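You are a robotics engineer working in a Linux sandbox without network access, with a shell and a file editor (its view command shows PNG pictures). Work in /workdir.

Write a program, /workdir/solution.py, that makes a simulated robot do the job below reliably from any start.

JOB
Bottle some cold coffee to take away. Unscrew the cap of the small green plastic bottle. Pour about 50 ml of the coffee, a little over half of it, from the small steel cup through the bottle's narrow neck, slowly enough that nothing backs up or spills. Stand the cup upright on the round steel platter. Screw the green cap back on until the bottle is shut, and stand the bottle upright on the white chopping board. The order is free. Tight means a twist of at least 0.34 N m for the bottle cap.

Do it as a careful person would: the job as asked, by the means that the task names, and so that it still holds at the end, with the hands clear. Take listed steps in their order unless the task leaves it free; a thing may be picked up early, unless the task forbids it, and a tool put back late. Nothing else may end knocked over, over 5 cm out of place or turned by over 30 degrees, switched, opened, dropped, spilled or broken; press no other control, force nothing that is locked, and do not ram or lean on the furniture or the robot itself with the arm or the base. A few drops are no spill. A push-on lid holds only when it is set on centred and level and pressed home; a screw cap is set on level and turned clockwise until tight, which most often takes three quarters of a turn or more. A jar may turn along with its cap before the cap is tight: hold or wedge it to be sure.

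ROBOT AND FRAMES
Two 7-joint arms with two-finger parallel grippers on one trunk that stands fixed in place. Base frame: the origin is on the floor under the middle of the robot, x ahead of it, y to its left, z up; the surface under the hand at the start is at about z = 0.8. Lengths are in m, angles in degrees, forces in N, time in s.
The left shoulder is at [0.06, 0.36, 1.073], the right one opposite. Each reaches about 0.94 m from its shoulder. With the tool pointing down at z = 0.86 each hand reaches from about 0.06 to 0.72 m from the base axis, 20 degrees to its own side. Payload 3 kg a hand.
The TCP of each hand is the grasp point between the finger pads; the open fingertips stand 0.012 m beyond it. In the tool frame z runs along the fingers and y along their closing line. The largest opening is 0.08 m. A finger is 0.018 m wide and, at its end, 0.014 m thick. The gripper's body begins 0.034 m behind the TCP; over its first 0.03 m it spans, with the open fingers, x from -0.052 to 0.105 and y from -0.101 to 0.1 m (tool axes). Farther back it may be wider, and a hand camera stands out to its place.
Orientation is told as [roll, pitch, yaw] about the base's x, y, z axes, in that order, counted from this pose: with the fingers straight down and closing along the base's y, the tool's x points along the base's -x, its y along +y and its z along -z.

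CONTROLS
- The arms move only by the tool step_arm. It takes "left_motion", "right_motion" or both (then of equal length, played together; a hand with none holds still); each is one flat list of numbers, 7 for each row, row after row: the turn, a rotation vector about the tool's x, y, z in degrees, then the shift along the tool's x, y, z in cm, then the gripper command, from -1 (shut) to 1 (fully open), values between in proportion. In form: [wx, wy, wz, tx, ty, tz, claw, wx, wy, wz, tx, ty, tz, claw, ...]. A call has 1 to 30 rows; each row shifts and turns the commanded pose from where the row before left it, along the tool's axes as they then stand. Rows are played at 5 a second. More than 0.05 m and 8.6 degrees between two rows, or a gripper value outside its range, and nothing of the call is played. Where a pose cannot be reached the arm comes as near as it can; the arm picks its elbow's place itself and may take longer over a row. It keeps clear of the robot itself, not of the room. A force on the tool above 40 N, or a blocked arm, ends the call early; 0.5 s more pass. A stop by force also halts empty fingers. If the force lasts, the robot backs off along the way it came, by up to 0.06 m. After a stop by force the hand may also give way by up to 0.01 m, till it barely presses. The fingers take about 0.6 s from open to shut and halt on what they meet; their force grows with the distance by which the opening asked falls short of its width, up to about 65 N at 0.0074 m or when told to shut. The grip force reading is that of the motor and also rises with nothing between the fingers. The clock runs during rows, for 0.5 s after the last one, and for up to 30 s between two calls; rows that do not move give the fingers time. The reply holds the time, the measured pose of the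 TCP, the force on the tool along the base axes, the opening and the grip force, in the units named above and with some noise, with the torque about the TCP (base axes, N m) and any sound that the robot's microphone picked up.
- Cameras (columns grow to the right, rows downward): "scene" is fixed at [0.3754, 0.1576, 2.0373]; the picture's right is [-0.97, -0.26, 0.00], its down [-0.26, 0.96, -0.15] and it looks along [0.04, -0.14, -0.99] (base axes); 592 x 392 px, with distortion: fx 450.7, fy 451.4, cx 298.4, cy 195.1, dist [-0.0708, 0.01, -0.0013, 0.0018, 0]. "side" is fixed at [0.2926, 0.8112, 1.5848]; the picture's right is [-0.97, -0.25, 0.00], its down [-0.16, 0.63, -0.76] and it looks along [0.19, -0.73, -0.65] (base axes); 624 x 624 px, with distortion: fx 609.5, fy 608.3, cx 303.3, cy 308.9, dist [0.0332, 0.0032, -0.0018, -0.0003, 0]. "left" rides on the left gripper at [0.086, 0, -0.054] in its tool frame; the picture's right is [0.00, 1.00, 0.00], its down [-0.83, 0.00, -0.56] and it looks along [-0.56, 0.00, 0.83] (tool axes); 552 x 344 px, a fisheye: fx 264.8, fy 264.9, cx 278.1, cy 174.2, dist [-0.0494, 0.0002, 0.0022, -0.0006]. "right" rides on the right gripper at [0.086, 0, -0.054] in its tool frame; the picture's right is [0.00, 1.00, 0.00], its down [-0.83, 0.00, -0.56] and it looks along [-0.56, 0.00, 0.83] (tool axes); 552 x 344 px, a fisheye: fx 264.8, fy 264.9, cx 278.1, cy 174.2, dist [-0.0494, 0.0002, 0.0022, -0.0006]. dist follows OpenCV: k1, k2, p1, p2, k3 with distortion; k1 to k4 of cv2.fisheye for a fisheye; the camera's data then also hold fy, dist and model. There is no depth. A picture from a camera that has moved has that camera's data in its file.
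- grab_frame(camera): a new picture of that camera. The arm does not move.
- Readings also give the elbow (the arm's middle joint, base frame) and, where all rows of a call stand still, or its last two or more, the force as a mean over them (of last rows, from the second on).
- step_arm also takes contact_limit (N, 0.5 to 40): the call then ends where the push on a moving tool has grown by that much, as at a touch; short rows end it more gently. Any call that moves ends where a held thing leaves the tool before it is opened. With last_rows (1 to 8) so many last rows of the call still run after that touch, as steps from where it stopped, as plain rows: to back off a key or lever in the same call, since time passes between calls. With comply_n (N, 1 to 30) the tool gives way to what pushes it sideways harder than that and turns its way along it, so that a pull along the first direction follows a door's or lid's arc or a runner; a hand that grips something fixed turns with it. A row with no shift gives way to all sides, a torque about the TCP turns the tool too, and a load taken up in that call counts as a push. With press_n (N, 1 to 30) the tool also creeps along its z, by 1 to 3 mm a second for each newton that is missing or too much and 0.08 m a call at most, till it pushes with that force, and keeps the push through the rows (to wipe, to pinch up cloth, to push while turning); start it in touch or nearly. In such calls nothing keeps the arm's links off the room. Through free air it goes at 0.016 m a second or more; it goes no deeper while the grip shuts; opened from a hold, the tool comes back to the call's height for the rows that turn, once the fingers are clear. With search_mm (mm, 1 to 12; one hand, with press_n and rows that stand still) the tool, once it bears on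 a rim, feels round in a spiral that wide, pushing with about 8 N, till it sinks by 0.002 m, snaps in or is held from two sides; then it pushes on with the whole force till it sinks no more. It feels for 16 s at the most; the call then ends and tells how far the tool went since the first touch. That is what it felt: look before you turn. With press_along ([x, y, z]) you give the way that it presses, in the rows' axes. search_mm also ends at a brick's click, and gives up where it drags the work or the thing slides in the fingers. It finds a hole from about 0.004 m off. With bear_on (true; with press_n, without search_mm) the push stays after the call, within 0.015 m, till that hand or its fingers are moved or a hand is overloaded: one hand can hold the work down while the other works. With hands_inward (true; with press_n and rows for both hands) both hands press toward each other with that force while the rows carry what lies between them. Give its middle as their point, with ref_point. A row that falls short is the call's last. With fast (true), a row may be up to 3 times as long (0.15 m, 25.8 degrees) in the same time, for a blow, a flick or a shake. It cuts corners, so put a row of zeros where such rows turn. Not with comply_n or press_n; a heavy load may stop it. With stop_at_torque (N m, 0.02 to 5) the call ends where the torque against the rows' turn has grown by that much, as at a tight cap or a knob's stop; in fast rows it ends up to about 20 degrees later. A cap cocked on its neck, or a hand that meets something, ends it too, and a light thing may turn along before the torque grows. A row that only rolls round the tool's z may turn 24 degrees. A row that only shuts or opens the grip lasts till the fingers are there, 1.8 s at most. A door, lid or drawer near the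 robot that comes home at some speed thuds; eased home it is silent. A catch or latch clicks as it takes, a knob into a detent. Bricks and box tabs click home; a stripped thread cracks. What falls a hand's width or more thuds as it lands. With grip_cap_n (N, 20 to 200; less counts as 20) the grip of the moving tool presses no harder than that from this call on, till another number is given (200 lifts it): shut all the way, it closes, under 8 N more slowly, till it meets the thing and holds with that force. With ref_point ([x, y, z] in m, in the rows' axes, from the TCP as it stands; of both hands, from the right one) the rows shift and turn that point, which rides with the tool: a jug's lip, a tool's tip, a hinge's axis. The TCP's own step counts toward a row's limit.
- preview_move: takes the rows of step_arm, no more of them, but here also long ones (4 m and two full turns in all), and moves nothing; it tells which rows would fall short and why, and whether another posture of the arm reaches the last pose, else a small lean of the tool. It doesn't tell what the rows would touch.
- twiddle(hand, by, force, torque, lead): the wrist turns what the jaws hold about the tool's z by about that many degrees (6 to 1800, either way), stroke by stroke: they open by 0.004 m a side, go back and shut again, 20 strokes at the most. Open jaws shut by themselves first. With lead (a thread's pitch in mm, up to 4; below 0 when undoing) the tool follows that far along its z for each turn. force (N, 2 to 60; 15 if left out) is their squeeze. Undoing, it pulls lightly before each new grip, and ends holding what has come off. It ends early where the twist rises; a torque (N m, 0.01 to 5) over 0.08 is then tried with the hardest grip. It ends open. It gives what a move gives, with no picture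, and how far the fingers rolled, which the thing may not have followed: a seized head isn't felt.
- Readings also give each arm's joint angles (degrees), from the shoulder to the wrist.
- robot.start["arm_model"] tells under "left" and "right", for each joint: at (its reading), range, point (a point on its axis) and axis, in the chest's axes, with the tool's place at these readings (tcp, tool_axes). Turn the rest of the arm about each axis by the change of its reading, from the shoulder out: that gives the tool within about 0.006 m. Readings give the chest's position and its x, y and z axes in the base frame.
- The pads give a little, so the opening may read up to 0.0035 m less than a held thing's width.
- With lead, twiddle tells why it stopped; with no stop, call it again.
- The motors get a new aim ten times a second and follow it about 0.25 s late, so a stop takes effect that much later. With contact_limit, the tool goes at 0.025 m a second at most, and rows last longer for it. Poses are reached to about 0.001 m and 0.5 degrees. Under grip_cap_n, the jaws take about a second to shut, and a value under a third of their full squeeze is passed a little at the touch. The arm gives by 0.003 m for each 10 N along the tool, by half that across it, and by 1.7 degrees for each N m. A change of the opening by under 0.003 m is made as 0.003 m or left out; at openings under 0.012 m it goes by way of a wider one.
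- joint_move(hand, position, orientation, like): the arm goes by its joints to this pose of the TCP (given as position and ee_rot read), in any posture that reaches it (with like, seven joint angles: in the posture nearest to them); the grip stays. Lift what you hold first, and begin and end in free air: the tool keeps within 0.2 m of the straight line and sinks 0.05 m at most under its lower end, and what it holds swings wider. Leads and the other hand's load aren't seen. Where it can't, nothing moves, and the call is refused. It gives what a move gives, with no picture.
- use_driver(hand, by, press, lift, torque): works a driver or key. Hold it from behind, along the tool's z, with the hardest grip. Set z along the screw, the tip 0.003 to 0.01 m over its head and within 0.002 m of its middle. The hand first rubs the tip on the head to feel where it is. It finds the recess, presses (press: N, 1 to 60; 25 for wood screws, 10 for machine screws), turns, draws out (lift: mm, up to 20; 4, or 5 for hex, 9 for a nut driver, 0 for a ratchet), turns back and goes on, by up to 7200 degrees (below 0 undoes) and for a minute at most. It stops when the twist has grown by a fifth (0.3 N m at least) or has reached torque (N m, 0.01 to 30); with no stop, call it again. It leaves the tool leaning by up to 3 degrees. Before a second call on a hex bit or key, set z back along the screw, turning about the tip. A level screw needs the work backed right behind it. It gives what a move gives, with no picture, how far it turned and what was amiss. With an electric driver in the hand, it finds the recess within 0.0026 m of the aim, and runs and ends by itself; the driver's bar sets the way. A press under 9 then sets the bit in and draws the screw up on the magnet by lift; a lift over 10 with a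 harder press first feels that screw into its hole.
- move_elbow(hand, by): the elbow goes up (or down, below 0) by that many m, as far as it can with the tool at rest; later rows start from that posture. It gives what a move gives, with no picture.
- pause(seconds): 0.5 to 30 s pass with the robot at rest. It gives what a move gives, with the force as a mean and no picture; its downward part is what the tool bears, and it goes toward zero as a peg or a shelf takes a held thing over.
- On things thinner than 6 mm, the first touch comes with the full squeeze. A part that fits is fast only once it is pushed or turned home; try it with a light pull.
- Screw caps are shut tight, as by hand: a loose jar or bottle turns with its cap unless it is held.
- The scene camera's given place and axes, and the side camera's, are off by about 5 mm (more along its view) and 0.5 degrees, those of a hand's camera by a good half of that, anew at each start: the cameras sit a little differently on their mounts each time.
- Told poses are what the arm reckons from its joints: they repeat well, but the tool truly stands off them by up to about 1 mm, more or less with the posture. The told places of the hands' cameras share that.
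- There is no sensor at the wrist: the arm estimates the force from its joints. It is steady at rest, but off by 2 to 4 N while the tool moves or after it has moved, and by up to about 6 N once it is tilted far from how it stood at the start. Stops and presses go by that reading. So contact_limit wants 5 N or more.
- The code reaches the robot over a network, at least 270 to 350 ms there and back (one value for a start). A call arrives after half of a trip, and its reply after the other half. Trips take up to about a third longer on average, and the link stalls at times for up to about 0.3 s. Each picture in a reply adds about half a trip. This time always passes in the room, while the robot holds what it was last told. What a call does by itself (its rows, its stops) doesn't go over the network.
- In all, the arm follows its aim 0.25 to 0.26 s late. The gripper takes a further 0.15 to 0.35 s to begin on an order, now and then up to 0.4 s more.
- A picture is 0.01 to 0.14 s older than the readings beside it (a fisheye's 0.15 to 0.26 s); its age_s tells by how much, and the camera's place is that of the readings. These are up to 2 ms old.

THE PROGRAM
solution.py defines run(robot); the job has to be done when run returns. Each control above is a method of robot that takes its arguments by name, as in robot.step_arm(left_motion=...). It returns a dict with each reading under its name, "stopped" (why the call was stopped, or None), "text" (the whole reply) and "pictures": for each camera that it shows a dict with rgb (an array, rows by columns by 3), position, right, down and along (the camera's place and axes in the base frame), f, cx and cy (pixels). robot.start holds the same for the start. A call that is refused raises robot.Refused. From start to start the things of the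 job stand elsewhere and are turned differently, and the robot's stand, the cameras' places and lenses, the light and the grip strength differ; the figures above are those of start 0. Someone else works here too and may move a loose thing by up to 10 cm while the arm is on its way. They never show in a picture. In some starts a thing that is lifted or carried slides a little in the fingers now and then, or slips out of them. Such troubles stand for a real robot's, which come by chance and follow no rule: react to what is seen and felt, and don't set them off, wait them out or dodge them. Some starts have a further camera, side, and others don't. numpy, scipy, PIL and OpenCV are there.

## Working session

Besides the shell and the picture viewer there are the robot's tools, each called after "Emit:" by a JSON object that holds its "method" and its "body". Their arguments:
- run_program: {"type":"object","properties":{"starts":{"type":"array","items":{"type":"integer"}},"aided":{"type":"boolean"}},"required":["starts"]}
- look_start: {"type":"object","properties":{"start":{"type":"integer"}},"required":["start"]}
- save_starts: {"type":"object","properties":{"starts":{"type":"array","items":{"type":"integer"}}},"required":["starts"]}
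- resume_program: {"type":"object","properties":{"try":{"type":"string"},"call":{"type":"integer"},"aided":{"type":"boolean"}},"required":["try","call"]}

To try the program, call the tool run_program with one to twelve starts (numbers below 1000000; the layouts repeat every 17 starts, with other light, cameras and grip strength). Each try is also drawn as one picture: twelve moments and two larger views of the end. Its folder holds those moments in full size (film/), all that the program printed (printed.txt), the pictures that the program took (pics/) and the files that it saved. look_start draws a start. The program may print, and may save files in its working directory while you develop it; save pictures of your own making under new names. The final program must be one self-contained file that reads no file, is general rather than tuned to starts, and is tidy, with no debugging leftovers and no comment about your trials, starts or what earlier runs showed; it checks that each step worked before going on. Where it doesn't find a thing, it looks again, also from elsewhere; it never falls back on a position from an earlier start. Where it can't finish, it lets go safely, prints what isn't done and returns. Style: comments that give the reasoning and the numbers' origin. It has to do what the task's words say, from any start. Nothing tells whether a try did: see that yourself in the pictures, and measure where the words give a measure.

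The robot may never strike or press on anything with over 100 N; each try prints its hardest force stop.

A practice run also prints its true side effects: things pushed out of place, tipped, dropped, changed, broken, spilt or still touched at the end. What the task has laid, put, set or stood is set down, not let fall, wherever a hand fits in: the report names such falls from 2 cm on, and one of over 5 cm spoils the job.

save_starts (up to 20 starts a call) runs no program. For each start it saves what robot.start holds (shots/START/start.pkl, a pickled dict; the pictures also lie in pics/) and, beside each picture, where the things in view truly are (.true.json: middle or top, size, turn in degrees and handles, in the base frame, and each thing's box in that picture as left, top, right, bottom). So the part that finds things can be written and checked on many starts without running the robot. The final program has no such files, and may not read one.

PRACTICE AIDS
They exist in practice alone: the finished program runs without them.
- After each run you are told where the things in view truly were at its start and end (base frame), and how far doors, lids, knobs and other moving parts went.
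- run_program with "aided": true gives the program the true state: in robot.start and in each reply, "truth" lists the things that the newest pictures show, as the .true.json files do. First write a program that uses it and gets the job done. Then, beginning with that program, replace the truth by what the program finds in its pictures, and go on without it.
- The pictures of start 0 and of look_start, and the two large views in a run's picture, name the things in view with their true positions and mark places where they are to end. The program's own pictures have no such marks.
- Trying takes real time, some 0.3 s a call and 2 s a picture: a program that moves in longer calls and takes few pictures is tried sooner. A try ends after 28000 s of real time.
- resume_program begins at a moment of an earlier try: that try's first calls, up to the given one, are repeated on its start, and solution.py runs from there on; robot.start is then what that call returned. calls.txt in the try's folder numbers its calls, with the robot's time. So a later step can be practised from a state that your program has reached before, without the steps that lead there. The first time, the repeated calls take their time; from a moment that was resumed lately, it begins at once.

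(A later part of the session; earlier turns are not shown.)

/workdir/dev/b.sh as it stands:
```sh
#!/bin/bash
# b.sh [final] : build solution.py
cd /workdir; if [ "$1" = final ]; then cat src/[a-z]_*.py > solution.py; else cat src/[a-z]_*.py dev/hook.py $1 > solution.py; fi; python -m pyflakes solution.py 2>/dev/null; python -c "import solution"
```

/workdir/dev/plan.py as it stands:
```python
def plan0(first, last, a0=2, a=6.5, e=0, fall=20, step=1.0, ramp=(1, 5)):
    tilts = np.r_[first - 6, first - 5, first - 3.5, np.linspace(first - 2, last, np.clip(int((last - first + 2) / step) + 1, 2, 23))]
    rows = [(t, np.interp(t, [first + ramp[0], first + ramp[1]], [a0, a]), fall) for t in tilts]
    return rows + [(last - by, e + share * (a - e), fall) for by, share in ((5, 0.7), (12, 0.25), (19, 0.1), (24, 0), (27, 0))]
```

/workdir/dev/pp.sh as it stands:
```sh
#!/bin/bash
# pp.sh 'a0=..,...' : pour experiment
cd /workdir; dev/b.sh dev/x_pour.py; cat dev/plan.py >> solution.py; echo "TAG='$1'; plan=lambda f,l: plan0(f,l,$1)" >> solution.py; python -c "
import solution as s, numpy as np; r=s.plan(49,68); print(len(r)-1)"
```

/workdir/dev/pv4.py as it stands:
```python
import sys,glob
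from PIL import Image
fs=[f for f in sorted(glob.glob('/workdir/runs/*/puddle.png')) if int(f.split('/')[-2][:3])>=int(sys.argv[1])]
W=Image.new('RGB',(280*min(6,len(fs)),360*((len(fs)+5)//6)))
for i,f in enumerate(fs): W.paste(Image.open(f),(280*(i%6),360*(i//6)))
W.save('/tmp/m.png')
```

Emit:
{"method": "resume_program", "body": {"try": "047_start203", "call": 72}}

```text
start 203: the program ran to its end; ended at 157 s after 16 calls; force stops 0; side effects: lime bottle/cap is still touched; pick cup is still touched; picture: runs/053_start203/film.png
truly, at the start (base frame, m): lime juice bottle middle [0.583, -0.044, 0.871], turned -176.0 degrees; steel cup middle [0.55, 0.215, 0.838], turned 45.0 degrees; platter top [0.465, 0.565, 0.804], turned 88.0 degrees; white chopping board top [0.513, -0.5, 0.814], turned -180.0 degrees; slice of bread middle [0.767, -0.336, 1.004]; slice of bread middle [0.769, -0.336, 0.991]; left press lid middle [0.867, -0.283, 1.051], turned to 17.5 degrees (shut 0.0, open 42.0); slice of bread middle [0.769, -0.337, 0.979]; slice of bread middle [0.769, -0.336, 0.966]; bottle cap middle [0.583, -0.044, 0.938], turned -176.0 degrees; left press dial middle [0.661, -0.3, 0.864], turned to 0.0 degrees (shut 0.0, open 240.0); drip tray middle [0.678, -0.404, 0.915], turned -180.0 degrees; right press lid middle [0.87, -0.527, 1.058], turned to 20.5 degrees (shut 0.0, open 42.0); slice of bread middle [0.711, -0.028, 0.81]; lid middle [1.0, 0.35, 1.067], turned -85.0 degrees; slice of bread middle [0.826, -0.028, 0.81]
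truly, at the end (base frame, m): lime juice bottle middle [0.583, -0.044, 0.871], turned -176.0 degrees; steel cup middle [0.67, 0.334, 0.954], turned 24.0 degrees; platter top [0.465, 0.565, 0.804], turned 88.0 degrees; white chopping board top [0.513, -0.5, 0.814], turned -180.0 degrees; bottle cap middle [0.649, 0.033, 1.011], turned -12.0 degrees; slice of cheese middle [0.75, 0.275, 0.811]; slice of tomato middle [0.695, 0.44, 0.808], turned -180.0 degrees; slice of cheese middle [0.75, 0.275, 0.808]; side plate middle [0.75, 0.275, 0.81], turned 180.0 degrees; slice of cucumber middle [0.765, 0.43, 0.807], turned -180.0 degrees; slice of bread middle [0.711, 0.087, 0.81]; slice of bread middle [0.711, -0.028, 0.81]; slice of tomato middle [0.695, 0.51, 0.808], turned -140.0 degrees; slice of cucumber middle [0.77, 0.485, 0.807], turned -130.0 degrees; bread tray middle [0.77, 0.03, 0.807], turned -180.0 degrees; slice of cucumber middle [0.83, 0.435, 0.807], turned -30.0 degrees
truly, parts that move: left press lid turns from 0 (shut) to 42 (open) degrees: 17.5 at the start, 17.5 to 17.5 on the way, 17.5 at the end; left press dial turns from 0 (shut) to 240 (open) degrees: 0 at the start, 0 to 0 on the way, 0 at the end; right press lid turns from 0 (shut) to 42 (open) degrees: 20.5 at the start, 20.5 to 20.5 on the way, 20.5 at the end
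a0=-4.5,e=-5,a=5 rows 30 first 49.6 last 71.6 v0 84.4 out 49.5 puddle 1.2 cm2
```

```bash
cd /workdir && dev/pp.sh 'a0=-3,e=-3,a=2.5,fall=12'
```

```text
29
```

Emit:
{"method": "resume_program", "body": {"try": "047_start203", "call": 72}}

```text
start 203: the program ran to its end; ended at 157 s after 16 calls; force stops 0; side effects: lime bottle/cap is still touched; pick cup is still touched; picture: runs/054_start203/film.png
truly, at the start (base frame, m): lime juice bottle middle [0.583, -0.044, 0.871], turned -176.0 degrees; steel cup middle [0.55, 0.215, 0.838], turned 45.0 degrees; platter top [0.465, 0.565, 0.804], turned 88.0 degrees; white chopping board top [0.513, -0.5, 0.814], turned -180.0 degrees; slice of bread middle [0.767, -0.336, 1.004]; slice of bread middle [0.769, -0.336, 0.991]; left press lid middle [0.867, -0.283, 1.051], turned to 17.5 degrees (shut 0.0, open 42.0); slice of bread middle [0.769, -0.337, 0.979]; slice of bread middle [0.769, -0.336, 0.966]; bottle cap middle [0.583, -0.044, 0.938], turned -176.0 degrees; left press dial middle [0.661, -0.3, 0.864], turned to 0.0 degrees (shut 0.0, open 240.0); drip tray middle [0.678, -0.404, 0.915], turned -180.0 degrees; right press lid middle [0.87, -0.527, 1.058], turned to 20.5 degrees (shut 0.0, open 42.0); slice of bread middle [0.711, -0.028, 0.81]; lid middle [1.0, 0.35, 1.067], turned -85.0 degrees; slice of bread middle [0.826, -0.028, 0.81]
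truly, at the end (base frame, m): lime juice bottle middle [0.583, -0.044, 0.871], turned -176.0 degrees; steel cup middle [0.671, 0.334, 0.953], turned 24.0 degrees; platter top [0.465, 0.565, 0.804], turned 88.0 degrees; white chopping board top [0.513, -0.5, 0.814], turned -180.0 degrees; bottle cap middle [0.65, 0.033, 1.012], turned -12.0 degrees; slice of cheese middle [0.75, 0.275, 0.811]; slice of tomato middle [0.695, 0.44, 0.808], turned -180.0 degrees; slice of cheese middle [0.75, 0.275, 0.808]; side plate middle [0.75, 0.275, 0.81], turned 180.0 degrees; slice of cucumber middle [0.765, 0.43, 0.807], turned -180.0 degrees; slice of bread middle [0.711, 0.087, 0.81]; slice of bread middle [0.711, -0.028, 0.81]; slice of tomato middle [0.695, 0.51, 0.808], turned -140.0 degrees; slice of cucumber middle [0.77, 0.485, 0.807], turned -130.0 degrees; bread tray middle [0.77, 0.03, 0.807], turned -180.0 degrees; slice of cucumber middle [0.83, 0.435, 0.807], turned -30.0 degrees
truly, parts that move: left press lid turns from 0 (shut) to 42 (open) degrees: 17.5 at the start, 17.5 to 17.5 on the way, 17.5 at the end; left press dial turns from 0 (shut) to 240 (open) degrees: 0 at the start, 0 to 0 on the way, 0 at the end; right press lid turns from 0 (shut) to 42 (open) degrees: 20.5 at the start, 20.5 to 20.5 on the way, 20.5 at the end
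a0=-3,e=-3,a=2.5,fall=12 rows 30 first 49.6 last 71.6 v0 84.4 out 49.8 puddle 1.0 cm2
```

```bash
cd /workdir && python dev/pv4.py 51
```

```text
(no output)
```

View /tmp/m.png

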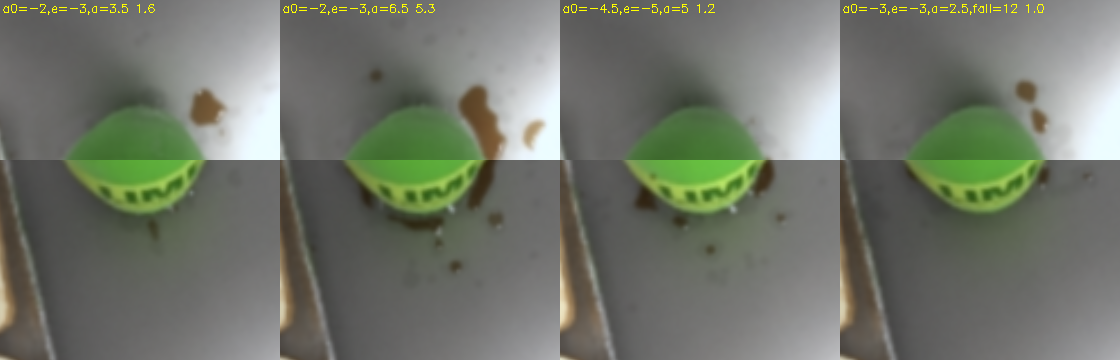

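```bash
cd /workdir && cat > dev/plan.py <<'E'
def plan0(first, last, a0=2, a=6.5, e=0, fall=20, step=1.0, ramp=(1, 5)):
    tilts = np.r_[first - 6, first - 5, first - 3.5, np.linspace(first - 2, last, np.clip(int((last - first + 2) / step) + 1, 2, 23))]
    rows = [(t, np.interp(t, [first + ramp[0], first + ramp[1]], [a0, a])) for t in tilts]
    rows += [(last - by, e + share * (a - e)) for by, share in ((5, 0.7), (12, 0.25), (19, 0.1), (24, 0), (27, 0))]
    return [(t, x, max(fall, ((10.7 - x) * np.cos(np.radians(t + 2.3)) + 3) / np.sin(np.radians(t + 2.3)))) for t, x in rows]
E
grep -h -o "tilt [0-9.]* [0-9.]*ml" runs/046_*/log.txt runs/036_*/log.txt | awk '{print int($3)}' | sort -n | uniq | tr '\n' ' '; dev/pp.sh 'a0=-2,e=-3,a=1.5'
```

```text
32 33 34 35 36 37 38 39 83 84 85 86 87 88 29
```

Emit:
{"method": "resume_program", "body": {"try": "047_start203", "call": 72}}

```text
start 203: the program ran to its end; ended at 156 s after 16 calls; force stops 0; side effects: spilled 7 ml or g; lime bottle/cap is still touched; pick cup is still touched; something was spilt; picture: runs/055_start203/film.png
truly, at the start (base frame, m): lime juice bottle middle [0.583, -0.044, 0.871], turned -176.0 degrees; steel cup middle [0.55, 0.215, 0.838], turned 45.0 degrees; platter top [0.465, 0.565, 0.804], turned 88.0 degrees; white chopping board top [0.513, -0.5, 0.814], turned -180.0 degrees; slice of bread middle [0.767, -0.336, 1.004]; slice of bread middle [0.769, -0.336, 0.991]; left press lid middle [0.867, -0.283, 1.051], turned to 17.5 degrees (shut 0.0, open 42.0); slice of bread middle [0.769, -0.337, 0.979]; slice of bread middle [0.769, -0.336, 0.966]; bottle cap middle [0.583, -0.044, 0.938], turned -176.0 degrees; left press dial middle [0.661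, -0.3, 0.864], turned to 0.0 degrees (shut 0.0, open 240.0); drip tray middle [0.678, -0.404, 0.915], turned -180.0 degrees; right press lid middle [0.87, -0.527, 1.058], turned to 20.5 degrees (shut 0.0, open 42.0); slice of bread middle [0.711, -0.028, 0.81]; lid middle [1.0, 0.35, 1.067], turned -85.0 degrees; slice of bread middle [0.826, -0.028, 0.81]
truly, at the end (base frame, m): lime juice bottle middle [0.583, -0.044, 0.871], turned -176.0 degrees; steel cup middle [0.67, 0.334, 0.954], turned 24.0 degrees; platter top [0.465, 0.565, 0.804], turned 88.0 degrees; white chopping board top [0.513, -0.5, 0.814], turned -180.0 degrees; bottle cap middle [0.65, 0.033, 1.01], turned -12.0 degrees; slice of cheese middle [0.75, 0.275, 0.811]; slice of tomato middle [0.695, 0.44, 0.808], turned -180.0 degrees; slice of cheese middle [0.75, 0.275, 0.808]; side plate middle [0.75, 0.275, 0.81], turned 180.0 degrees; slice of cucumber middle [0.765, 0.43, 0.807], turned -180.0 degrees; slice of bread middle [0.711, 0.087, 0.81]; slice of bread middle [0.711, -0.028, 0.81]; slice of tomato middle [0.695, 0.51, 0.808], turned -140.0 degrees; slice of cucumber middle [0.77, 0.485, 0.807], turned -130.0 degrees; bread tray middle [0.77, 0.03, 0.807], turned -180.0 degrees; slice of cucumber middle [0.83, 0.435, 0.807], turned -30.0 degrees
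truly, parts that move: left press lid turns from 0 (shut) to 42 (open) degrees: 17.5 at the start, 17.5 to 17.5 on the way, 17.5 at the end; left press dial turns from 0 (shut) to 240 (open) degrees: 0 at the start, 0 to 0 on the way, 0 at the end; right press lid turns from 0 (shut) to 42 (open) degrees: 20.5 at the start, 20.5 to 20.5 on the way, 20.5 at the end
a0=-2,e=-3,a=1.5 rows 30 first 49.6 last 71.6 v0 84.4 out 50.4 puddle 35.2 cm2
```

```bash
cd /workdir && dev/pp.sh 'a0=-2,e=-3,a=0.5,fall=10'
```

```text
29
```

Emit:
{"method": "resume_program", "body": {"try": "047_start203", "call": 72}}

```text
start 203: the program ran to its end; ended at 156 s after 16 calls; force stops 0; side effects: lime bottle/cap is still touched; pick cup is still touched; picture: runs/056_start203/film.png
truly, at the start (base frame, m): lime juice bottle middle [0.583, -0.044, 0.871], turned -176.0 degrees; steel cup middle [0.55, 0.215, 0.838], turned 45.0 degrees; platter top [0.465, 0.565, 0.804], turned 88.0 degrees; white chopping board top [0.513, -0.5, 0.814], turned -180.0 degrees; slice of bread middle [0.767, -0.336, 1.004]; slice of bread middle [0.769, -0.336, 0.991]; left press lid middle [0.867, -0.283, 1.051], turned to 17.5 degrees (shut 0.0, open 42.0); slice of bread middle [0.769, -0.337, 0.979]; slice of bread middle [0.769, -0.336, 0.966]; bottle cap middle [0.583, -0.044, 0.938], turned -176.0 degrees; left press dial middle [0.661, -0.3, 0.864], turned to 0.0 degrees (shut 0.0, open 240.0); drip tray middle [0.678, -0.404, 0.915], turned -180.0 degrees; right press lid middle [0.87, -0.527, 1.058], turned to 20.5 degrees (shut 0.0, open 42.0); slice of bread middle [0.711, -0.028, 0.81]; lid middle [1.0, 0.35, 1.067], turned -85.0 degrees; slice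 of bread middle [0.826, -0.028, 0.81]
truly, at the end (base frame, m): lime juice bottle middle [0.583, -0.044, 0.871], turned -176.0 degrees; steel cup middle [0.67, 0.334, 0.955], turned 24.0 degrees; platter top [0.465, 0.565, 0.804], turned 88.0 degrees; white chopping board top [0.513, -0.5, 0.814], turned -180.0 degrees; bottle cap middle [0.65, 0.033, 1.011], turned -12.0 degrees; slice of cheese middle [0.75, 0.275, 0.811]; slice of cheese middle [0.75, 0.275, 0.808]; slice of tomato middle [0.695, 0.44, 0.808], turned -180.0 degrees; side plate middle [0.75, 0.275, 0.81], turned 180.0 degrees; slice of cucumber middle [0.765, 0.43, 0.807], turned -180.0 degrees; slice of bread middle [0.711, 0.087, 0.81]; slice of bread middle [0.711, -0.028, 0.81]; slice of tomato middle [0.695, 0.51, 0.808], turned -140.0 degrees; slice of cucumber middle [0.77, 0.485, 0.807], turned -130.0 degrees; bread tray middle [0.77, 0.03, 0.807], turned -180.0 degrees; slice of cucumber middle [0.83, 0.435, 0.807], turned -30.0 degrees
truly, parts that move: left press lid turns from 0 (shut) to 42 (open) degrees: 17.5 at the start, 17.5 to 17.5 on the way, 17.5 at the end; left press dial turns from 0 (shut) to 240 (open) degrees: 0 at the start, 0 to 0 on the way, 0 at the end; right press lid turns from 0 (shut) to 42 (open) degrees: 20.5 at the start, 20.5 to 20.5 on the way, 20.5 at the end
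a0=-2,e=-3,a=0.5,fall=10 rows 30 first 49.6 last 71.6 v0 84.4 out 50.2 puddle 1.8 cm2
```

```bash
cd /workdir && dev/pp.sh 'a0=-2,e=-3,a=2.5,fall=15'; sed -n 68,76p runs/047_start204/calls.txt
```

```text
29
68 119.4 s grab_frame
69 122.8 s step_arm
70 124.2 s pause
71 124.5 s grab_frame
72 127.4 s step_arm
73 128.7 s pause
74 129.0 s grab_frame
75 136.5 s step_arm
76 139.7 s step_arm
```

Emit:
{"method": "resume_program", "body": {"try": "047_start207", "call": 72}}

```text
start 207: the program ran to its end; ended at 156 s after 16 calls; force stops 0; side effects: lime bottle/cap is still touched; pick cup is still touched; picture: runs/057_start207/film.png
truly, at the start (base frame, m): lime juice bottle middle [0.436, -0.1, 0.871], turned 58.0 degrees; steel cup middle [0.419, 0.153, 0.838], turned -167.0 degrees; platter top [0.4, 0.416, 0.804], turned -97.0 degrees; white chopping board top [0.413, -0.55, 0.814], turned -180.0 degrees; slice of bread middle [0.667, -0.386, 1.004]; slice of bread middle [0.669, -0.386, 0.991]; slice of bread middle [0.669, -0.387, 0.979]; slice of bread middle [0.669, -0.386, 0.966]; left press lid middle [0.767, -0.333, 1.051], turned to 17.5 degrees (shut 0.0, open 42.0); drip tray middle [0.578, -0.454, 0.915], turned -180.0 degrees; left press dial middle [0.561, -0.35, 0.864], turned to 0.0 degrees (shut 0.0, open 240.0); bottle cap middle [0.436, -0.1, 0.938], turned 58.0 degrees; right press lid middle [0.77, -0.577, 1.058], turned to 20.5 degrees (shut 0.0, open 42.0); slice of bread middle [0.611, 0.037, 0.81]; right press dial middle [0.561, -0.615, 0.864], turned to 0.0 degrees (shut 0.0, open 240.0); slice of cheese middle [0.65, 0.225, 0.811]
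truly, at the end (base frame, m): lime juice bottle middle [0.436, -0.1, 0.871], turned 58.0 degrees; steel cup middle [0.696, 0.189, 0.954], turned 156.0 degrees; platter top [0.4, 0.416, 0.804], turned -97.0 degrees; white chopping board top [0.413, -0.55, 0.814], turned -180.0 degrees; bottle cap middle [0.534, -0.065, 1.011], turned -170.0 degrees; slice of cheese middle [0.65, 0.225, 0.811]; slice of cheese middle [0.65, 0.225, 0.808]; side plate middle [0.65, 0.225, 0.81], turned 180.0 degrees; lid middle [0.9, 0.17, 0.921], turned -100.0 degrees; slice of bread middle [0.611, -0.078, 0.81]; slice of bread middle [0.727, 0.038, 0.81]; mayonnaise jar middle [0.9, 0.17, 0.863], turned -100.0 degrees; sunflower oil bottle middle [0.9, 0.3, 0.936], turned -85.0 degrees; slice of bread middle [0.611, 0.037, 0.81]; lid middle [0.9, 0.3, 1.067], turned -85.0 degrees; tomato ketchup bottle flip lid middle [0.9, 0.05, 1.0], turned to -0.0 degrees (shut 0.0, open 150.0)
truly, parts that move: left press lid turns from 0 (shut) to 42 (open) degrees: 17.5 at the start, 17.5 to 17.5 on the way, 17.5 at the end; left press dial turns from 0 (shut) to 240 (open) degrees: 0 at the start, 0 to 0 on the way, 0 at the end; right press lid turns from 0 (shut) to 42 (open) degrees: 20.5 at the start, 20.5 to 20.5 on the way, 20.5 at the end; right press dial turns from 0 (shut) to 240 (open) degrees: 0 at the start, 0 to 0 on the way, 0 at the end; right counter drawer slides from 0 (shut) to 380 (open) mm: 0 at the start, 0 to 0 on the way, 0 at the end; tomato ketchup bottle flip lid turns from 0 (shut) to 150 (open) degrees: -0 at the start, -0 to -0 on the way, -0 at the end
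a0=-2,e=-3,a=2.5,fall=15 rows 30 first 50.0 last 72.0 v0 83.4 out 55.4 puddle 1.9 cm2
```

```bash
cd /workdir && python dev/pv4.py 51
```

```text
(no output)
```

View /tmp/m.png

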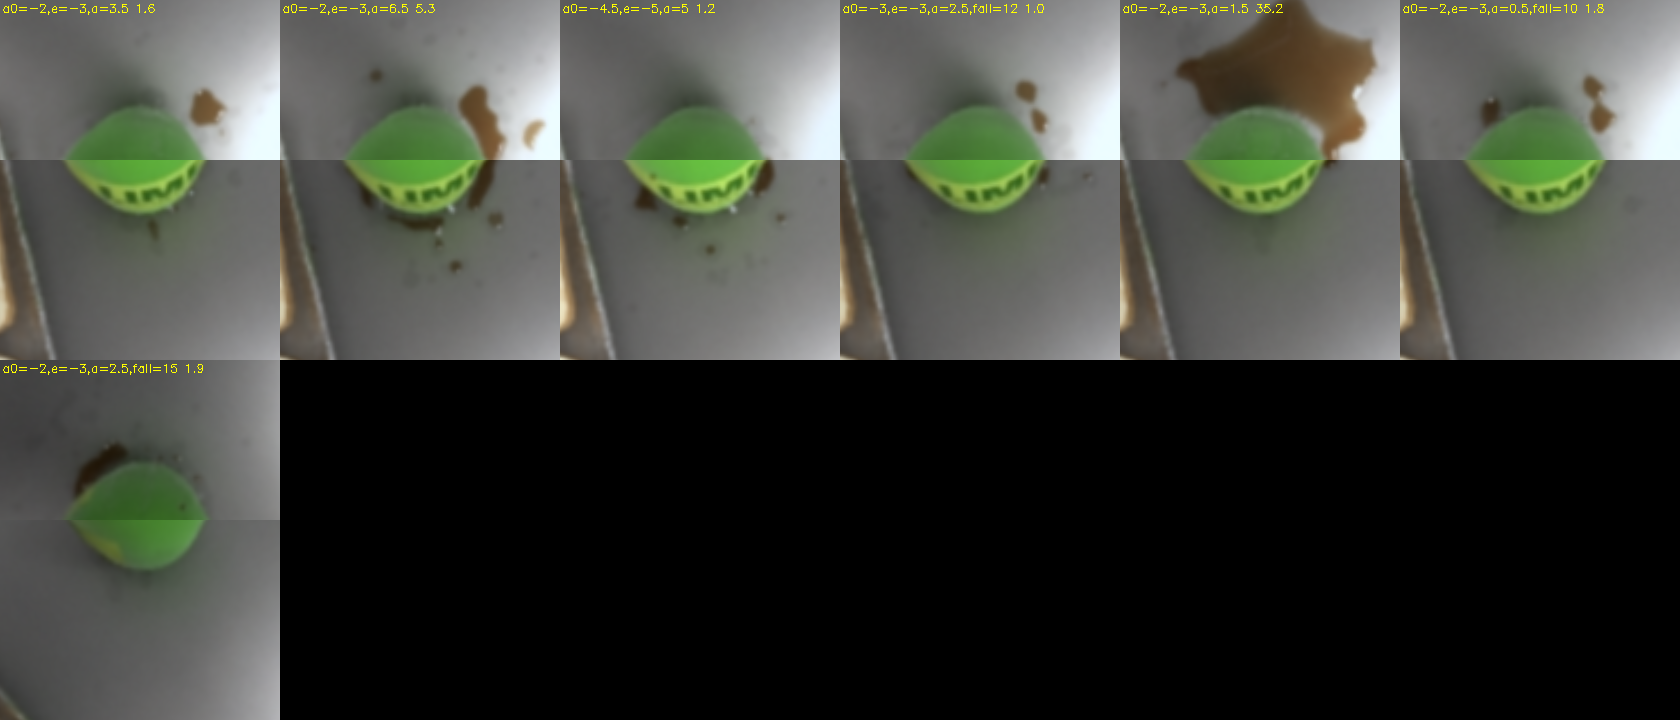

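```bash
cd /workdir && dev/pp.sh 'a0=-2,e=-3,a=0.5,fall=10'
```

```text
29
```

Emit:
{"method": "resume_program", "body": {"try": "047_start207", "call": 72}}

```text
start 207: the program ran to its end; ended at 156 s after 16 calls; force stops 0; side effects: lime bottle/cap is still touched; pick cup is still touched; picture: runs/058_start207/film.png
truly, at the start (base frame, m): lime juice bottle middle [0.436, -0.1, 0.871], turned 58.0 degrees; steel cup middle [0.419, 0.153, 0.838], turned -167.0 degrees; platter top [0.4, 0.416, 0.804], turned -97.0 degrees; white chopping board top [0.413, -0.55, 0.814], turned -180.0 degrees; slice of bread middle [0.667, -0.386, 1.004]; slice of bread middle [0.669, -0.386, 0.991]; slice of bread middle [0.669, -0.387, 0.979]; slice of bread middle [0.669, -0.386, 0.966]; left press lid middle [0.767, -0.333, 1.051], turned to 17.5 degrees (shut 0.0, open 42.0); drip tray middle [0.578, -0.454, 0.915], turned -180.0 degrees; left press dial middle [0.561, -0.35, 0.864], turned to 0.0 degrees (shut 0.0, open 240.0); bottle cap middle [0.436, -0.1, 0.938], turned 58.0 degrees; right press lid middle [0.77, -0.577, 1.058], turned to 20.5 degrees (shut 0.0, open 42.0); slice of bread middle [0.611, 0.037, 0.81]; right press dial middle [0.561, -0.615, 0.864], turned to 0.0 degrees (shut 0.0, open 240.0); slice of cheese middle [0.65, 0.225, 0.811]
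truly, at the end (base frame, m): lime juice bottle middle [0.436, -0.1, 0.871], turned 58.0 degrees; steel cup middle [0.696, 0.189, 0.955], turned 156.0 degrees; platter top [0.4, 0.416, 0.804], turned -97.0 degrees; white chopping board top [0.413, -0.55, 0.814], turned -180.0 degrees; bottle cap middle [0.533, -0.065, 1.012], turned -170.0 degrees; slice of cheese middle [0.65, 0.225, 0.811]; slice of cheese middle [0.65, 0.225, 0.808]; side plate middle [0.65, 0.225, 0.81], turned 180.0 degrees; lid middle [0.9, 0.17, 0.921], turned -100.0 degrees; slice of bread middle [0.611, -0.078, 0.81]; slice of bread middle [0.727, 0.038, 0.81]; sunflower oil bottle middle [0.9, 0.3, 0.936], turned -85.0 degrees; mayonnaise jar middle [0.9, 0.17, 0.863], turned -100.0 degrees; slice of bread middle [0.611, 0.037, 0.81]; lid middle [0.9, 0.3, 1.067], turned -85.0 degrees; tomato ketchup bottle flip lid middle [0.9, 0.05, 1.0], turned to -0.0 degrees (shut 0.0, open 150.0)
truly, parts that move: left press lid turns from 0 (shut) to 42 (open) degrees: 17.5 at the start, 17.5 to 17.5 on the way, 17.5 at the end; left press dial turns from 0 (shut) to 240 (open) degrees: 0 at the start, 0 to 0 on the way, 0 at the end; right press lid turns from 0 (shut) to 42 (open) degrees: 20.5 at the start, 20.5 to 20.5 on the way, 20.5 at the end; right press dial turns from 0 (shut) to 240 (open) degrees: 0 at the start, 0 to 0 on the way, 0 at the end; tomato ketchup bottle flip lid turns from 0 (shut) to 150 (open) degrees: -0 at the start, -0 to -0 on the way, -0 at the end
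a0=-2,e=-3,a=0.5,fall=10 rows 30 first 50.0 last 72.0 v0 83.4 out 54.1 puddle 2.3 cm2
```

```bash
cd /workdir && dev/pp.sh 'a0=0,e=-1,a=4.5,fall=10'
```

```text
29
```

Emit:
{"method": "resume_program", "body": {"try": "047_start203", "call": 72}}

```text
start 203: the program ran to its end; ended at 157 s after 16 calls; force stops 0; side effects: lime bottle/cap is still touched; pick cup is still touched; picture: runs/059_start203/film.png
truly, at the start (base frame, m): lime juice bottle middle [0.583, -0.044, 0.871], turned -176.0 degrees; steel cup middle [0.55, 0.215, 0.838], turned 45.0 degrees; platter top [0.465, 0.565, 0.804], turned 88.0 degrees; white chopping board top [0.513, -0.5, 0.814], turned -180.0 degrees; slice of bread middle [0.767, -0.336, 1.004]; slice of bread middle [0.769, -0.336, 0.991]; left press lid middle [0.867, -0.283, 1.051], turned to 17.5 degrees (shut 0.0, open 42.0); slice of bread middle [0.769, -0.337, 0.979]; slice of bread middle [0.769, -0.336, 0.966]; bottle cap middle [0.583, -0.044, 0.938], turned -176.0 degrees; left press dial middle [0.661, -0.3, 0.864], turned to 0.0 degrees (shut 0.0, open 240.0); drip tray middle [0.678, -0.404, 0.915], turned -180.0 degrees; right press lid middle [0.87, -0.527, 1.058], turned to 20.5 degrees (shut 0.0, open 42.0); slice of bread middle [0.711, -0.028, 0.81]; lid middle [1.0, 0.35, 1.067], turned -85.0 degrees; slice of bread middle [0.826, -0.028, 0.81]
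truly, at the end (base frame, m): lime juice bottle middle [0.583, -0.044, 0.871], turned -176.0 degrees; steel cup middle [0.67, 0.333, 0.955], turned 24.0 degrees; platter top [0.465, 0.565, 0.804], turned 88.0 degrees; white chopping board top [0.513, -0.5, 0.814], turned -180.0 degrees; bottle cap middle [0.651, 0.033, 1.011], turned -12.0 degrees; slice of cheese middle [0.75, 0.275, 0.811]; slice of cheese middle [0.75, 0.275, 0.808]; slice of tomato middle [0.695, 0.44, 0.808], turned -180.0 degrees; side plate middle [0.75, 0.275, 0.81], turned 180.0 degrees; slice of cucumber middle [0.765, 0.43, 0.807], turned -180.0 degrees; slice of bread middle [0.711, 0.087, 0.81]; slice of bread middle [0.711, -0.028, 0.81]; slice of tomato middle [0.695, 0.51, 0.808], turned -140.0 degrees; slice of cucumber middle [0.77, 0.485, 0.807], turned -130.0 degrees; bread tray middle [0.77, 0.03, 0.807], turned -180.0 degrees; slice of cucumber middle [0.83, 0.435, 0.807], turned -30.0 degrees
truly, parts that move: left press lid turns from 0 (shut) to 42 (open) degrees: 17.5 at the start, 17.5 to 17.5 on the way, 17.5 at the end; left press dial turns from 0 (shut) to 240 (open) degrees: 0 at the start, 0 to 0 on the way, 0 at the end; right press lid turns from 0 (shut) to 42 (open) degrees: 20.5 at the start, 20.5 to 20.5 on the way, 20.5 at the end
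a0=0,e=-1,a=4.5,fall=10 rows 30 first 49.6 last 71.6 v0 84.4 out 50.5 puddle 8.4 cm2
```

```bash
cd /workdir && dev/pp.sh 'a0=-2,e=-3,a=1.5,fall=6'
```

```text
29
```

Emit:
{"method": "resume_program", "body": {"try": "047_start203", "call": 72}}

```text
start 203: the program ran to its end; ended at 156 s after 16 calls; force stops 0; side effects: lime bottle/cap is still touched; pick cup is still touched; picture: runs/060_start203/film.png
truly, at the start (base frame, m): lime juice bottle middle [0.583, -0.044, 0.871], turned -176.0 degrees; steel cup middle [0.55, 0.215, 0.838], turned 45.0 degrees; platter top [0.465, 0.565, 0.804], turned 88.0 degrees; white chopping board top [0.513, -0.5, 0.814], turned -180.0 degrees; slice of bread middle [0.767, -0.336, 1.004]; slice of bread middle [0.769, -0.336, 0.991]; left press lid middle [0.867, -0.283, 1.051], turned to 17.5 degrees (shut 0.0, open 42.0); slice of bread middle [0.769, -0.337, 0.979]; slice of bread middle [0.769, -0.336, 0.966]; bottle cap middle [0.583, -0.044, 0.938], turned -176.0 degrees; left press dial middle [0.661, -0.3, 0.864], turned to 0.0 degrees (shut 0.0, open 240.0); drip tray middle [0.678, -0.404, 0.915], turned -180.0 degrees; right press lid middle [0.87, -0.527, 1.058], turned to 20.5 degrees (shut 0.0, open 42.0); slice of bread middle [0.711, -0.028, 0.81]; lid middle [1.0, 0.35, 1.067], turned -85.0 degrees; slice of bread middle [0.826, -0.028, 0.81]
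truly, at the end (base frame, m): lime juice bottle middle [0.583, -0.044, 0.871], turned -176.0 degrees; steel cup middle [0.671, 0.334, 0.955], turned 24.0 degrees; platter top [0.465, 0.565, 0.804], turned 88.0 degrees; white chopping board top [0.513, -0.5, 0.814], turned -180.0 degrees; bottle cap middle [0.651, 0.033, 1.011], turned -12.0 degrees; slice of cheese middle [0.75, 0.275, 0.811]; slice of cheese middle [0.75, 0.275, 0.808]; slice of tomato middle [0.695, 0.44, 0.808], turned -180.0 degrees; side plate middle [0.75, 0.275, 0.81], turned 180.0 degrees; slice of cucumber middle [0.765, 0.43, 0.807], turned -180.0 degrees; slice of bread middle [0.711, 0.087, 0.81]; slice of bread middle [0.711, -0.028, 0.81]; slice of tomato middle [0.695, 0.51, 0.808], turned -140.0 degrees; slice of cucumber middle [0.77, 0.485, 0.807], turned -130.0 degrees; bread tray middle [0.77, 0.03, 0.807], turned -180.0 degrees; slice of cucumber middle [0.83, 0.435, 0.807], turned -30.0 degrees
truly, parts that move: left press lid turns from 0 (shut) to 42 (open) degrees: 17.5 at the start, 17.5 to 17.5 on the way, 17.5 at the end; left press dial turns from 0 (shut) to 240 (open) degrees: 0 at the start, 0 to 0 on the way, 0 at the end; right press lid turns from 0 (shut) to 42 (open) degrees: 20.5 at the start, 20.5 to 20.5 on the way, 20.5 at the end
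a0=-2,e=-3,a=1.5,fall=6 rows 30 first 49.6 last 71.6 v0 84.4 out 49.8 puddle 2.7 cm2
```

```bash
cd /workdir && dev/pp.sh 'a0=-2,e=-3,a=2.5,fall=11'
```

```text
29
```

Emit:
{"method": "resume_program", "body": {"try": "047_start204", "call": 72}}

```text
start 204: the program ran to its end; ended at 159 s after 16 calls; force stops 0; side effects: lime bottle/cap is still touched; pick cup is still touched; picture: runs/061_start204/film.png
truly, at the start (base frame, m): lime juice bottle middle [0.523, -0.014, 0.871], turned -157.0 degrees; steel cup middle [0.478, 0.149, 0.838], turned -26.0 degrees; platter top [0.507, 0.396, 0.804], turned 95.0 degrees; white chopping board top [0.553, -0.357, 0.814], turned -173.0 degrees; slice of bread middle [0.767, -0.387, 1.004]; slice of bread middle [0.769, -0.386, 0.991]; bottle cap middle [0.523, -0.014, 0.938], turned -157.0 degrees; slice of bread middle [0.769, -0.387, 0.979]; left press lid middle [0.867, -0.334, 1.051], turned to 17.5 degrees (shut 0.0, open 42.0); slice of bread middle [0.769, -0.387, 0.966]; salt pot cap middle [0.61, -0.517, 0.965], turned -173.0 degrees; left press dial middle [0.66, -0.35, 0.864], turned to 0.0 degrees (shut 0.0, open 240.0); drip tray middle [0.678, -0.454, 0.915], turned 180.0 degrees; steel platter middle [0.507, 0.396, 0.811], turned 95.0 degrees
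truly, at the end (base frame, m): lime juice bottle middle [0.522, -0.013, 0.871], turned -158.0 degrees; steel cup middle [0.668, 0.346, 0.955], turned -44.0 degrees; platter top [0.507, 0.396, 0.804], turned 95.0 degrees; white chopping board top [0.553, -0.357, 0.814], turned -173.0 degrees; bottle cap middle [0.6, 0.053, 1.011], turned -7.0 degrees; slice of tomato middle [0.695, 0.39, 0.808], turned 180.0 degrees; slice of cucumber middle [0.765, 0.38, 0.807], turned 180.0 degrees; slice of tomato middle [0.695, 0.46, 0.808], turned -140.0 degrees; slice of cucumber middle [0.77, 0.435, 0.807], turned -130.0 degrees; slice of cheese middle [0.75, 0.225, 0.811]; slice of cheese middle [0.75, 0.225, 0.808]; side plate middle [0.75, 0.225, 0.81], turned 180.0 degrees; salad tray middle [0.755, 0.485, 0.807], turned 180.0 degrees; slice of cucumber middle [0.83, 0.385, 0.807], turned -30.0 degrees; steel platter middle [0.507, 0.396, 0.811], turned 95.0 degrees; slice of bread middle [0.711, 0.037, 0.81]
truly, parts that move: left press lid turns from 0 (shut) to 42 (open) degrees: 17.5 at the start, 17.5 to 17.5 on the way, 17.5 at the end; left press dial turns from 0 (shut) to 240 (open) degrees: 0 at the start, 0 to 0 on the way, 0 at the end; right counter drawer slides from 0 (shut) to 380 (open) mm: 0 at the start, 0 to 0 on the way, 0 at the end; right press dial turns from 0 (shut) to 240 (open) degrees: 0 at the start, 0 to 0 on the way, 0 at the end
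a0=-2,e=-3,a=2.5,fall=11 rows 30 first 49.8 last 71.8 v0 83.8 out 53.9 puddle 1.8 cm2
```

```bash
cd /workdir && python dev/pv4.py 58
```

```text
(no output)
```

View /tmp/m.png

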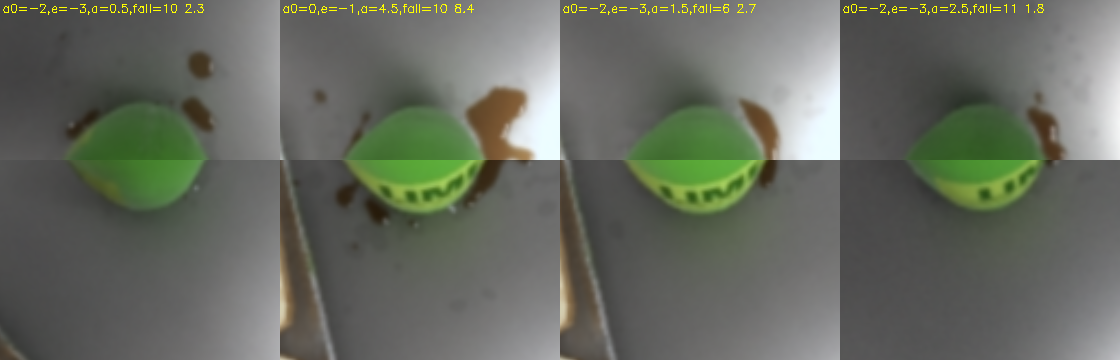

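```bash
cd /workdir && dev/pp.sh 'a0=45,e=45,a=45,fall=20'
```

```text
29
```

Emit:
{"method": "resume_program", "body": {"try": "047_start203", "call": 72}}

```text
start 203: the program ran to its end; ended at 158 s after 16 calls; force stops 0; side effects: spilled 54 ml or g; lime bottle/cap is still touched; pick cup is still touched; something was spilt; picture: runs/062_start203/film.png
truly, at the start (base frame, m): lime juice bottle middle [0.583, -0.044, 0.871], turned -176.0 degrees; steel cup middle [0.55, 0.215, 0.838], turned 45.0 degrees; platter top [0.465, 0.565, 0.804], turned 88.0 degrees; white chopping board top [0.513, -0.5, 0.814], turned -180.0 degrees; slice of bread middle [0.767, -0.336, 1.004]; slice of bread middle [0.769, -0.336, 0.991]; left press lid middle [0.867, -0.283, 1.051], turned to 17.5 degrees (shut 0.0, open 42.0); slice of bread middle [0.769, -0.337, 0.979]; slice of bread middle [0.769, -0.336, 0.966]; bottle cap middle [0.583, -0.044, 0.938], turned -176.0 degrees; left press dial middle [0.661, -0.3, 0.864], turned to 0.0 degrees (shut 0.0, open 240.0); drip tray middle [0.678, -0.404, 0.915], turned -180.0 degrees; right press lid middle [0.87, -0.527, 1.058], turned to 20.5 degrees (shut 0.0, open 42.0); slice of bread middle [0.711, -0.028, 0.81]; lid middle [1.0, 0.35, 1.067], turned -85.0 degrees; slice of bread middle [0.826, -0.028, 0.81]
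truly, at the end (base frame, m): lime juice bottle middle [0.583, -0.044, 0.871], turned -176.0 degrees; steel cup middle [0.67, 0.335, 0.955], turned 24.0 degrees; platter top [0.465, 0.565, 0.804], turned 88.0 degrees; white chopping board top [0.513, -0.5, 0.814], turned -180.0 degrees; bottle cap middle [0.649, 0.033, 1.012], turned -12.0 degrees; slice of cheese middle [0.75, 0.275, 0.811]; slice of tomato middle [0.695, 0.44, 0.808], turned -180.0 degrees; slice of cheese middle [0.75, 0.275, 0.808]; side plate middle [0.75, 0.275, 0.81], turned 180.0 degrees; slice of cucumber middle [0.765, 0.43, 0.807], turned -180.0 degrees; slice of bread middle [0.711, 0.087, 0.81]; slice of bread middle [0.711, -0.028, 0.81]; slice of tomato middle [0.695, 0.51, 0.808], turned -140.0 degrees; slice of cucumber middle [0.77, 0.485, 0.807], turned -130.0 degrees; bread tray middle [0.77, 0.03, 0.807], turned -180.0 degrees; slice of cucumber middle [0.83, 0.435, 0.807], turned -30.0 degrees
truly, parts that move: left press lid turns from 0 (shut) to 42 (open) degrees: 17.5 at the start, 17.5 to 17.5 on the way, 17.5 at the end; left press dial turns from 0 (shut) to 240 (open) degrees: 0 at the start, 0 to 0 on the way, 0 at the end; right press lid turns from 0 (shut) to 42 (open) degrees: 20.5 at the start, 20.5 to 20.5 on the way, 20.5 at the end
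a0=45,e=45,a=45,fall=20 rows 30 first 49.6 last 71.6 v0 84.4 out 50.6 puddle 115.3 cm2
```

Emit:
{"method": "resume_program", "body": {"try": "047_start207", "call": 72}}

```text
start 207: the program ran to its end; ended at 157 s after 16 calls; force stops 0; side effects: spilled 56 ml or g; lime bottle/cap is still touched; pick cup is still touched; something was spilt; picture: runs/063_start207/film.png
truly, at the start (base frame, m): lime juice bottle middle [0.436, -0.1, 0.871], turned 58.0 degrees; steel cup middle [0.419, 0.153, 0.838], turned -167.0 degrees; platter top [0.4, 0.416, 0.804], turned -97.0 degrees; white chopping board top [0.413, -0.55, 0.814], turned -180.0 degrees; slice of bread middle [0.667, -0.386, 1.004]; slice of bread middle [0.669, -0.386, 0.991]; slice of bread middle [0.669, -0.387, 0.979]; slice of bread middle [0.669, -0.386, 0.966]; left press lid middle [0.767, -0.333, 1.051], turned to 17.5 degrees (shut 0.0, open 42.0); drip tray middle [0.578, -0.454, 0.915], turned -180.0 degrees; left press dial middle [0.561, -0.35, 0.864], turned to 0.0 degrees (shut 0.0, open 240.0); bottle cap middle [0.436, -0.1, 0.938], turned 58.0 degrees; right press lid middle [0.77, -0.577, 1.058], turned to 20.5 degrees (shut 0.0, open 42.0); slice of bread middle [0.611, 0.037, 0.81]; right press dial middle [0.561, -0.615, 0.864], turned to 0.0 degrees (shut 0.0, open 240.0); slice of cheese middle [0.65, 0.225, 0.811]
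truly, at the end (base frame, m): lime juice bottle middle [0.436, -0.1, 0.871], turned 58.0 degrees; steel cup middle [0.695, 0.189, 0.955], turned 156.0 degrees; platter top [0.4, 0.416, 0.804], turned -97.0 degrees; white chopping board top [0.413, -0.55, 0.814], turned -180.0 degrees; bottle cap middle [0.533, -0.065, 1.012], turned -169.0 degrees; slice of cheese middle [0.65, 0.225, 0.811]; slice of cheese middle [0.65, 0.225, 0.808]; side plate middle [0.65, 0.225, 0.81], turned 180.0 degrees; lid middle [0.9, 0.17, 0.921], turned -100.0 degrees; slice of bread middle [0.611, -0.078, 0.81]; slice of bread middle [0.727, 0.038, 0.81]; mayonnaise jar middle [0.9, 0.17, 0.863], turned -100.0 degrees; sunflower oil bottle middle [0.9, 0.3, 0.936], turned -85.0 degrees; slice of bread middle [0.611, 0.037, 0.81]; lid middle [0.9, 0.3, 1.067], turned -85.0 degrees; tomato ketchup bottle flip lid middle [0.9, 0.05, 1.0], turned to -0.0 degrees (shut 0.0, open 150.0)
truly, parts that move: left press lid turns from 0 (shut) to 42 (open) degrees: 17.5 at the start, 17.5 to 17.5 on the way, 17.5 at the end; left press dial turns from 0 (shut) to 240 (open) degrees: 0 at the start, 0 to 0 on the way, 0 at the end; right press lid turns from 0 (shut) to 42 (open) degrees: 20.5 at the start, 20.5 to 20.5 on the way, 20.5 at the end; right press dial turns from 0 (shut) to 240 (open) degrees: 0 at the start, 0 to 0 on the way, 0 at the end; tomato ketchup bottle flip lid turns from 0 (shut) to 150 (open) degrees: -0 at the start, -0 to -0 on the way, -0 at the end
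a0=45,e=45,a=45,fall=20 rows 30 first 50.0 last 72.0 v0 83.4 out 53.0 puddle 115.4 cm2
```

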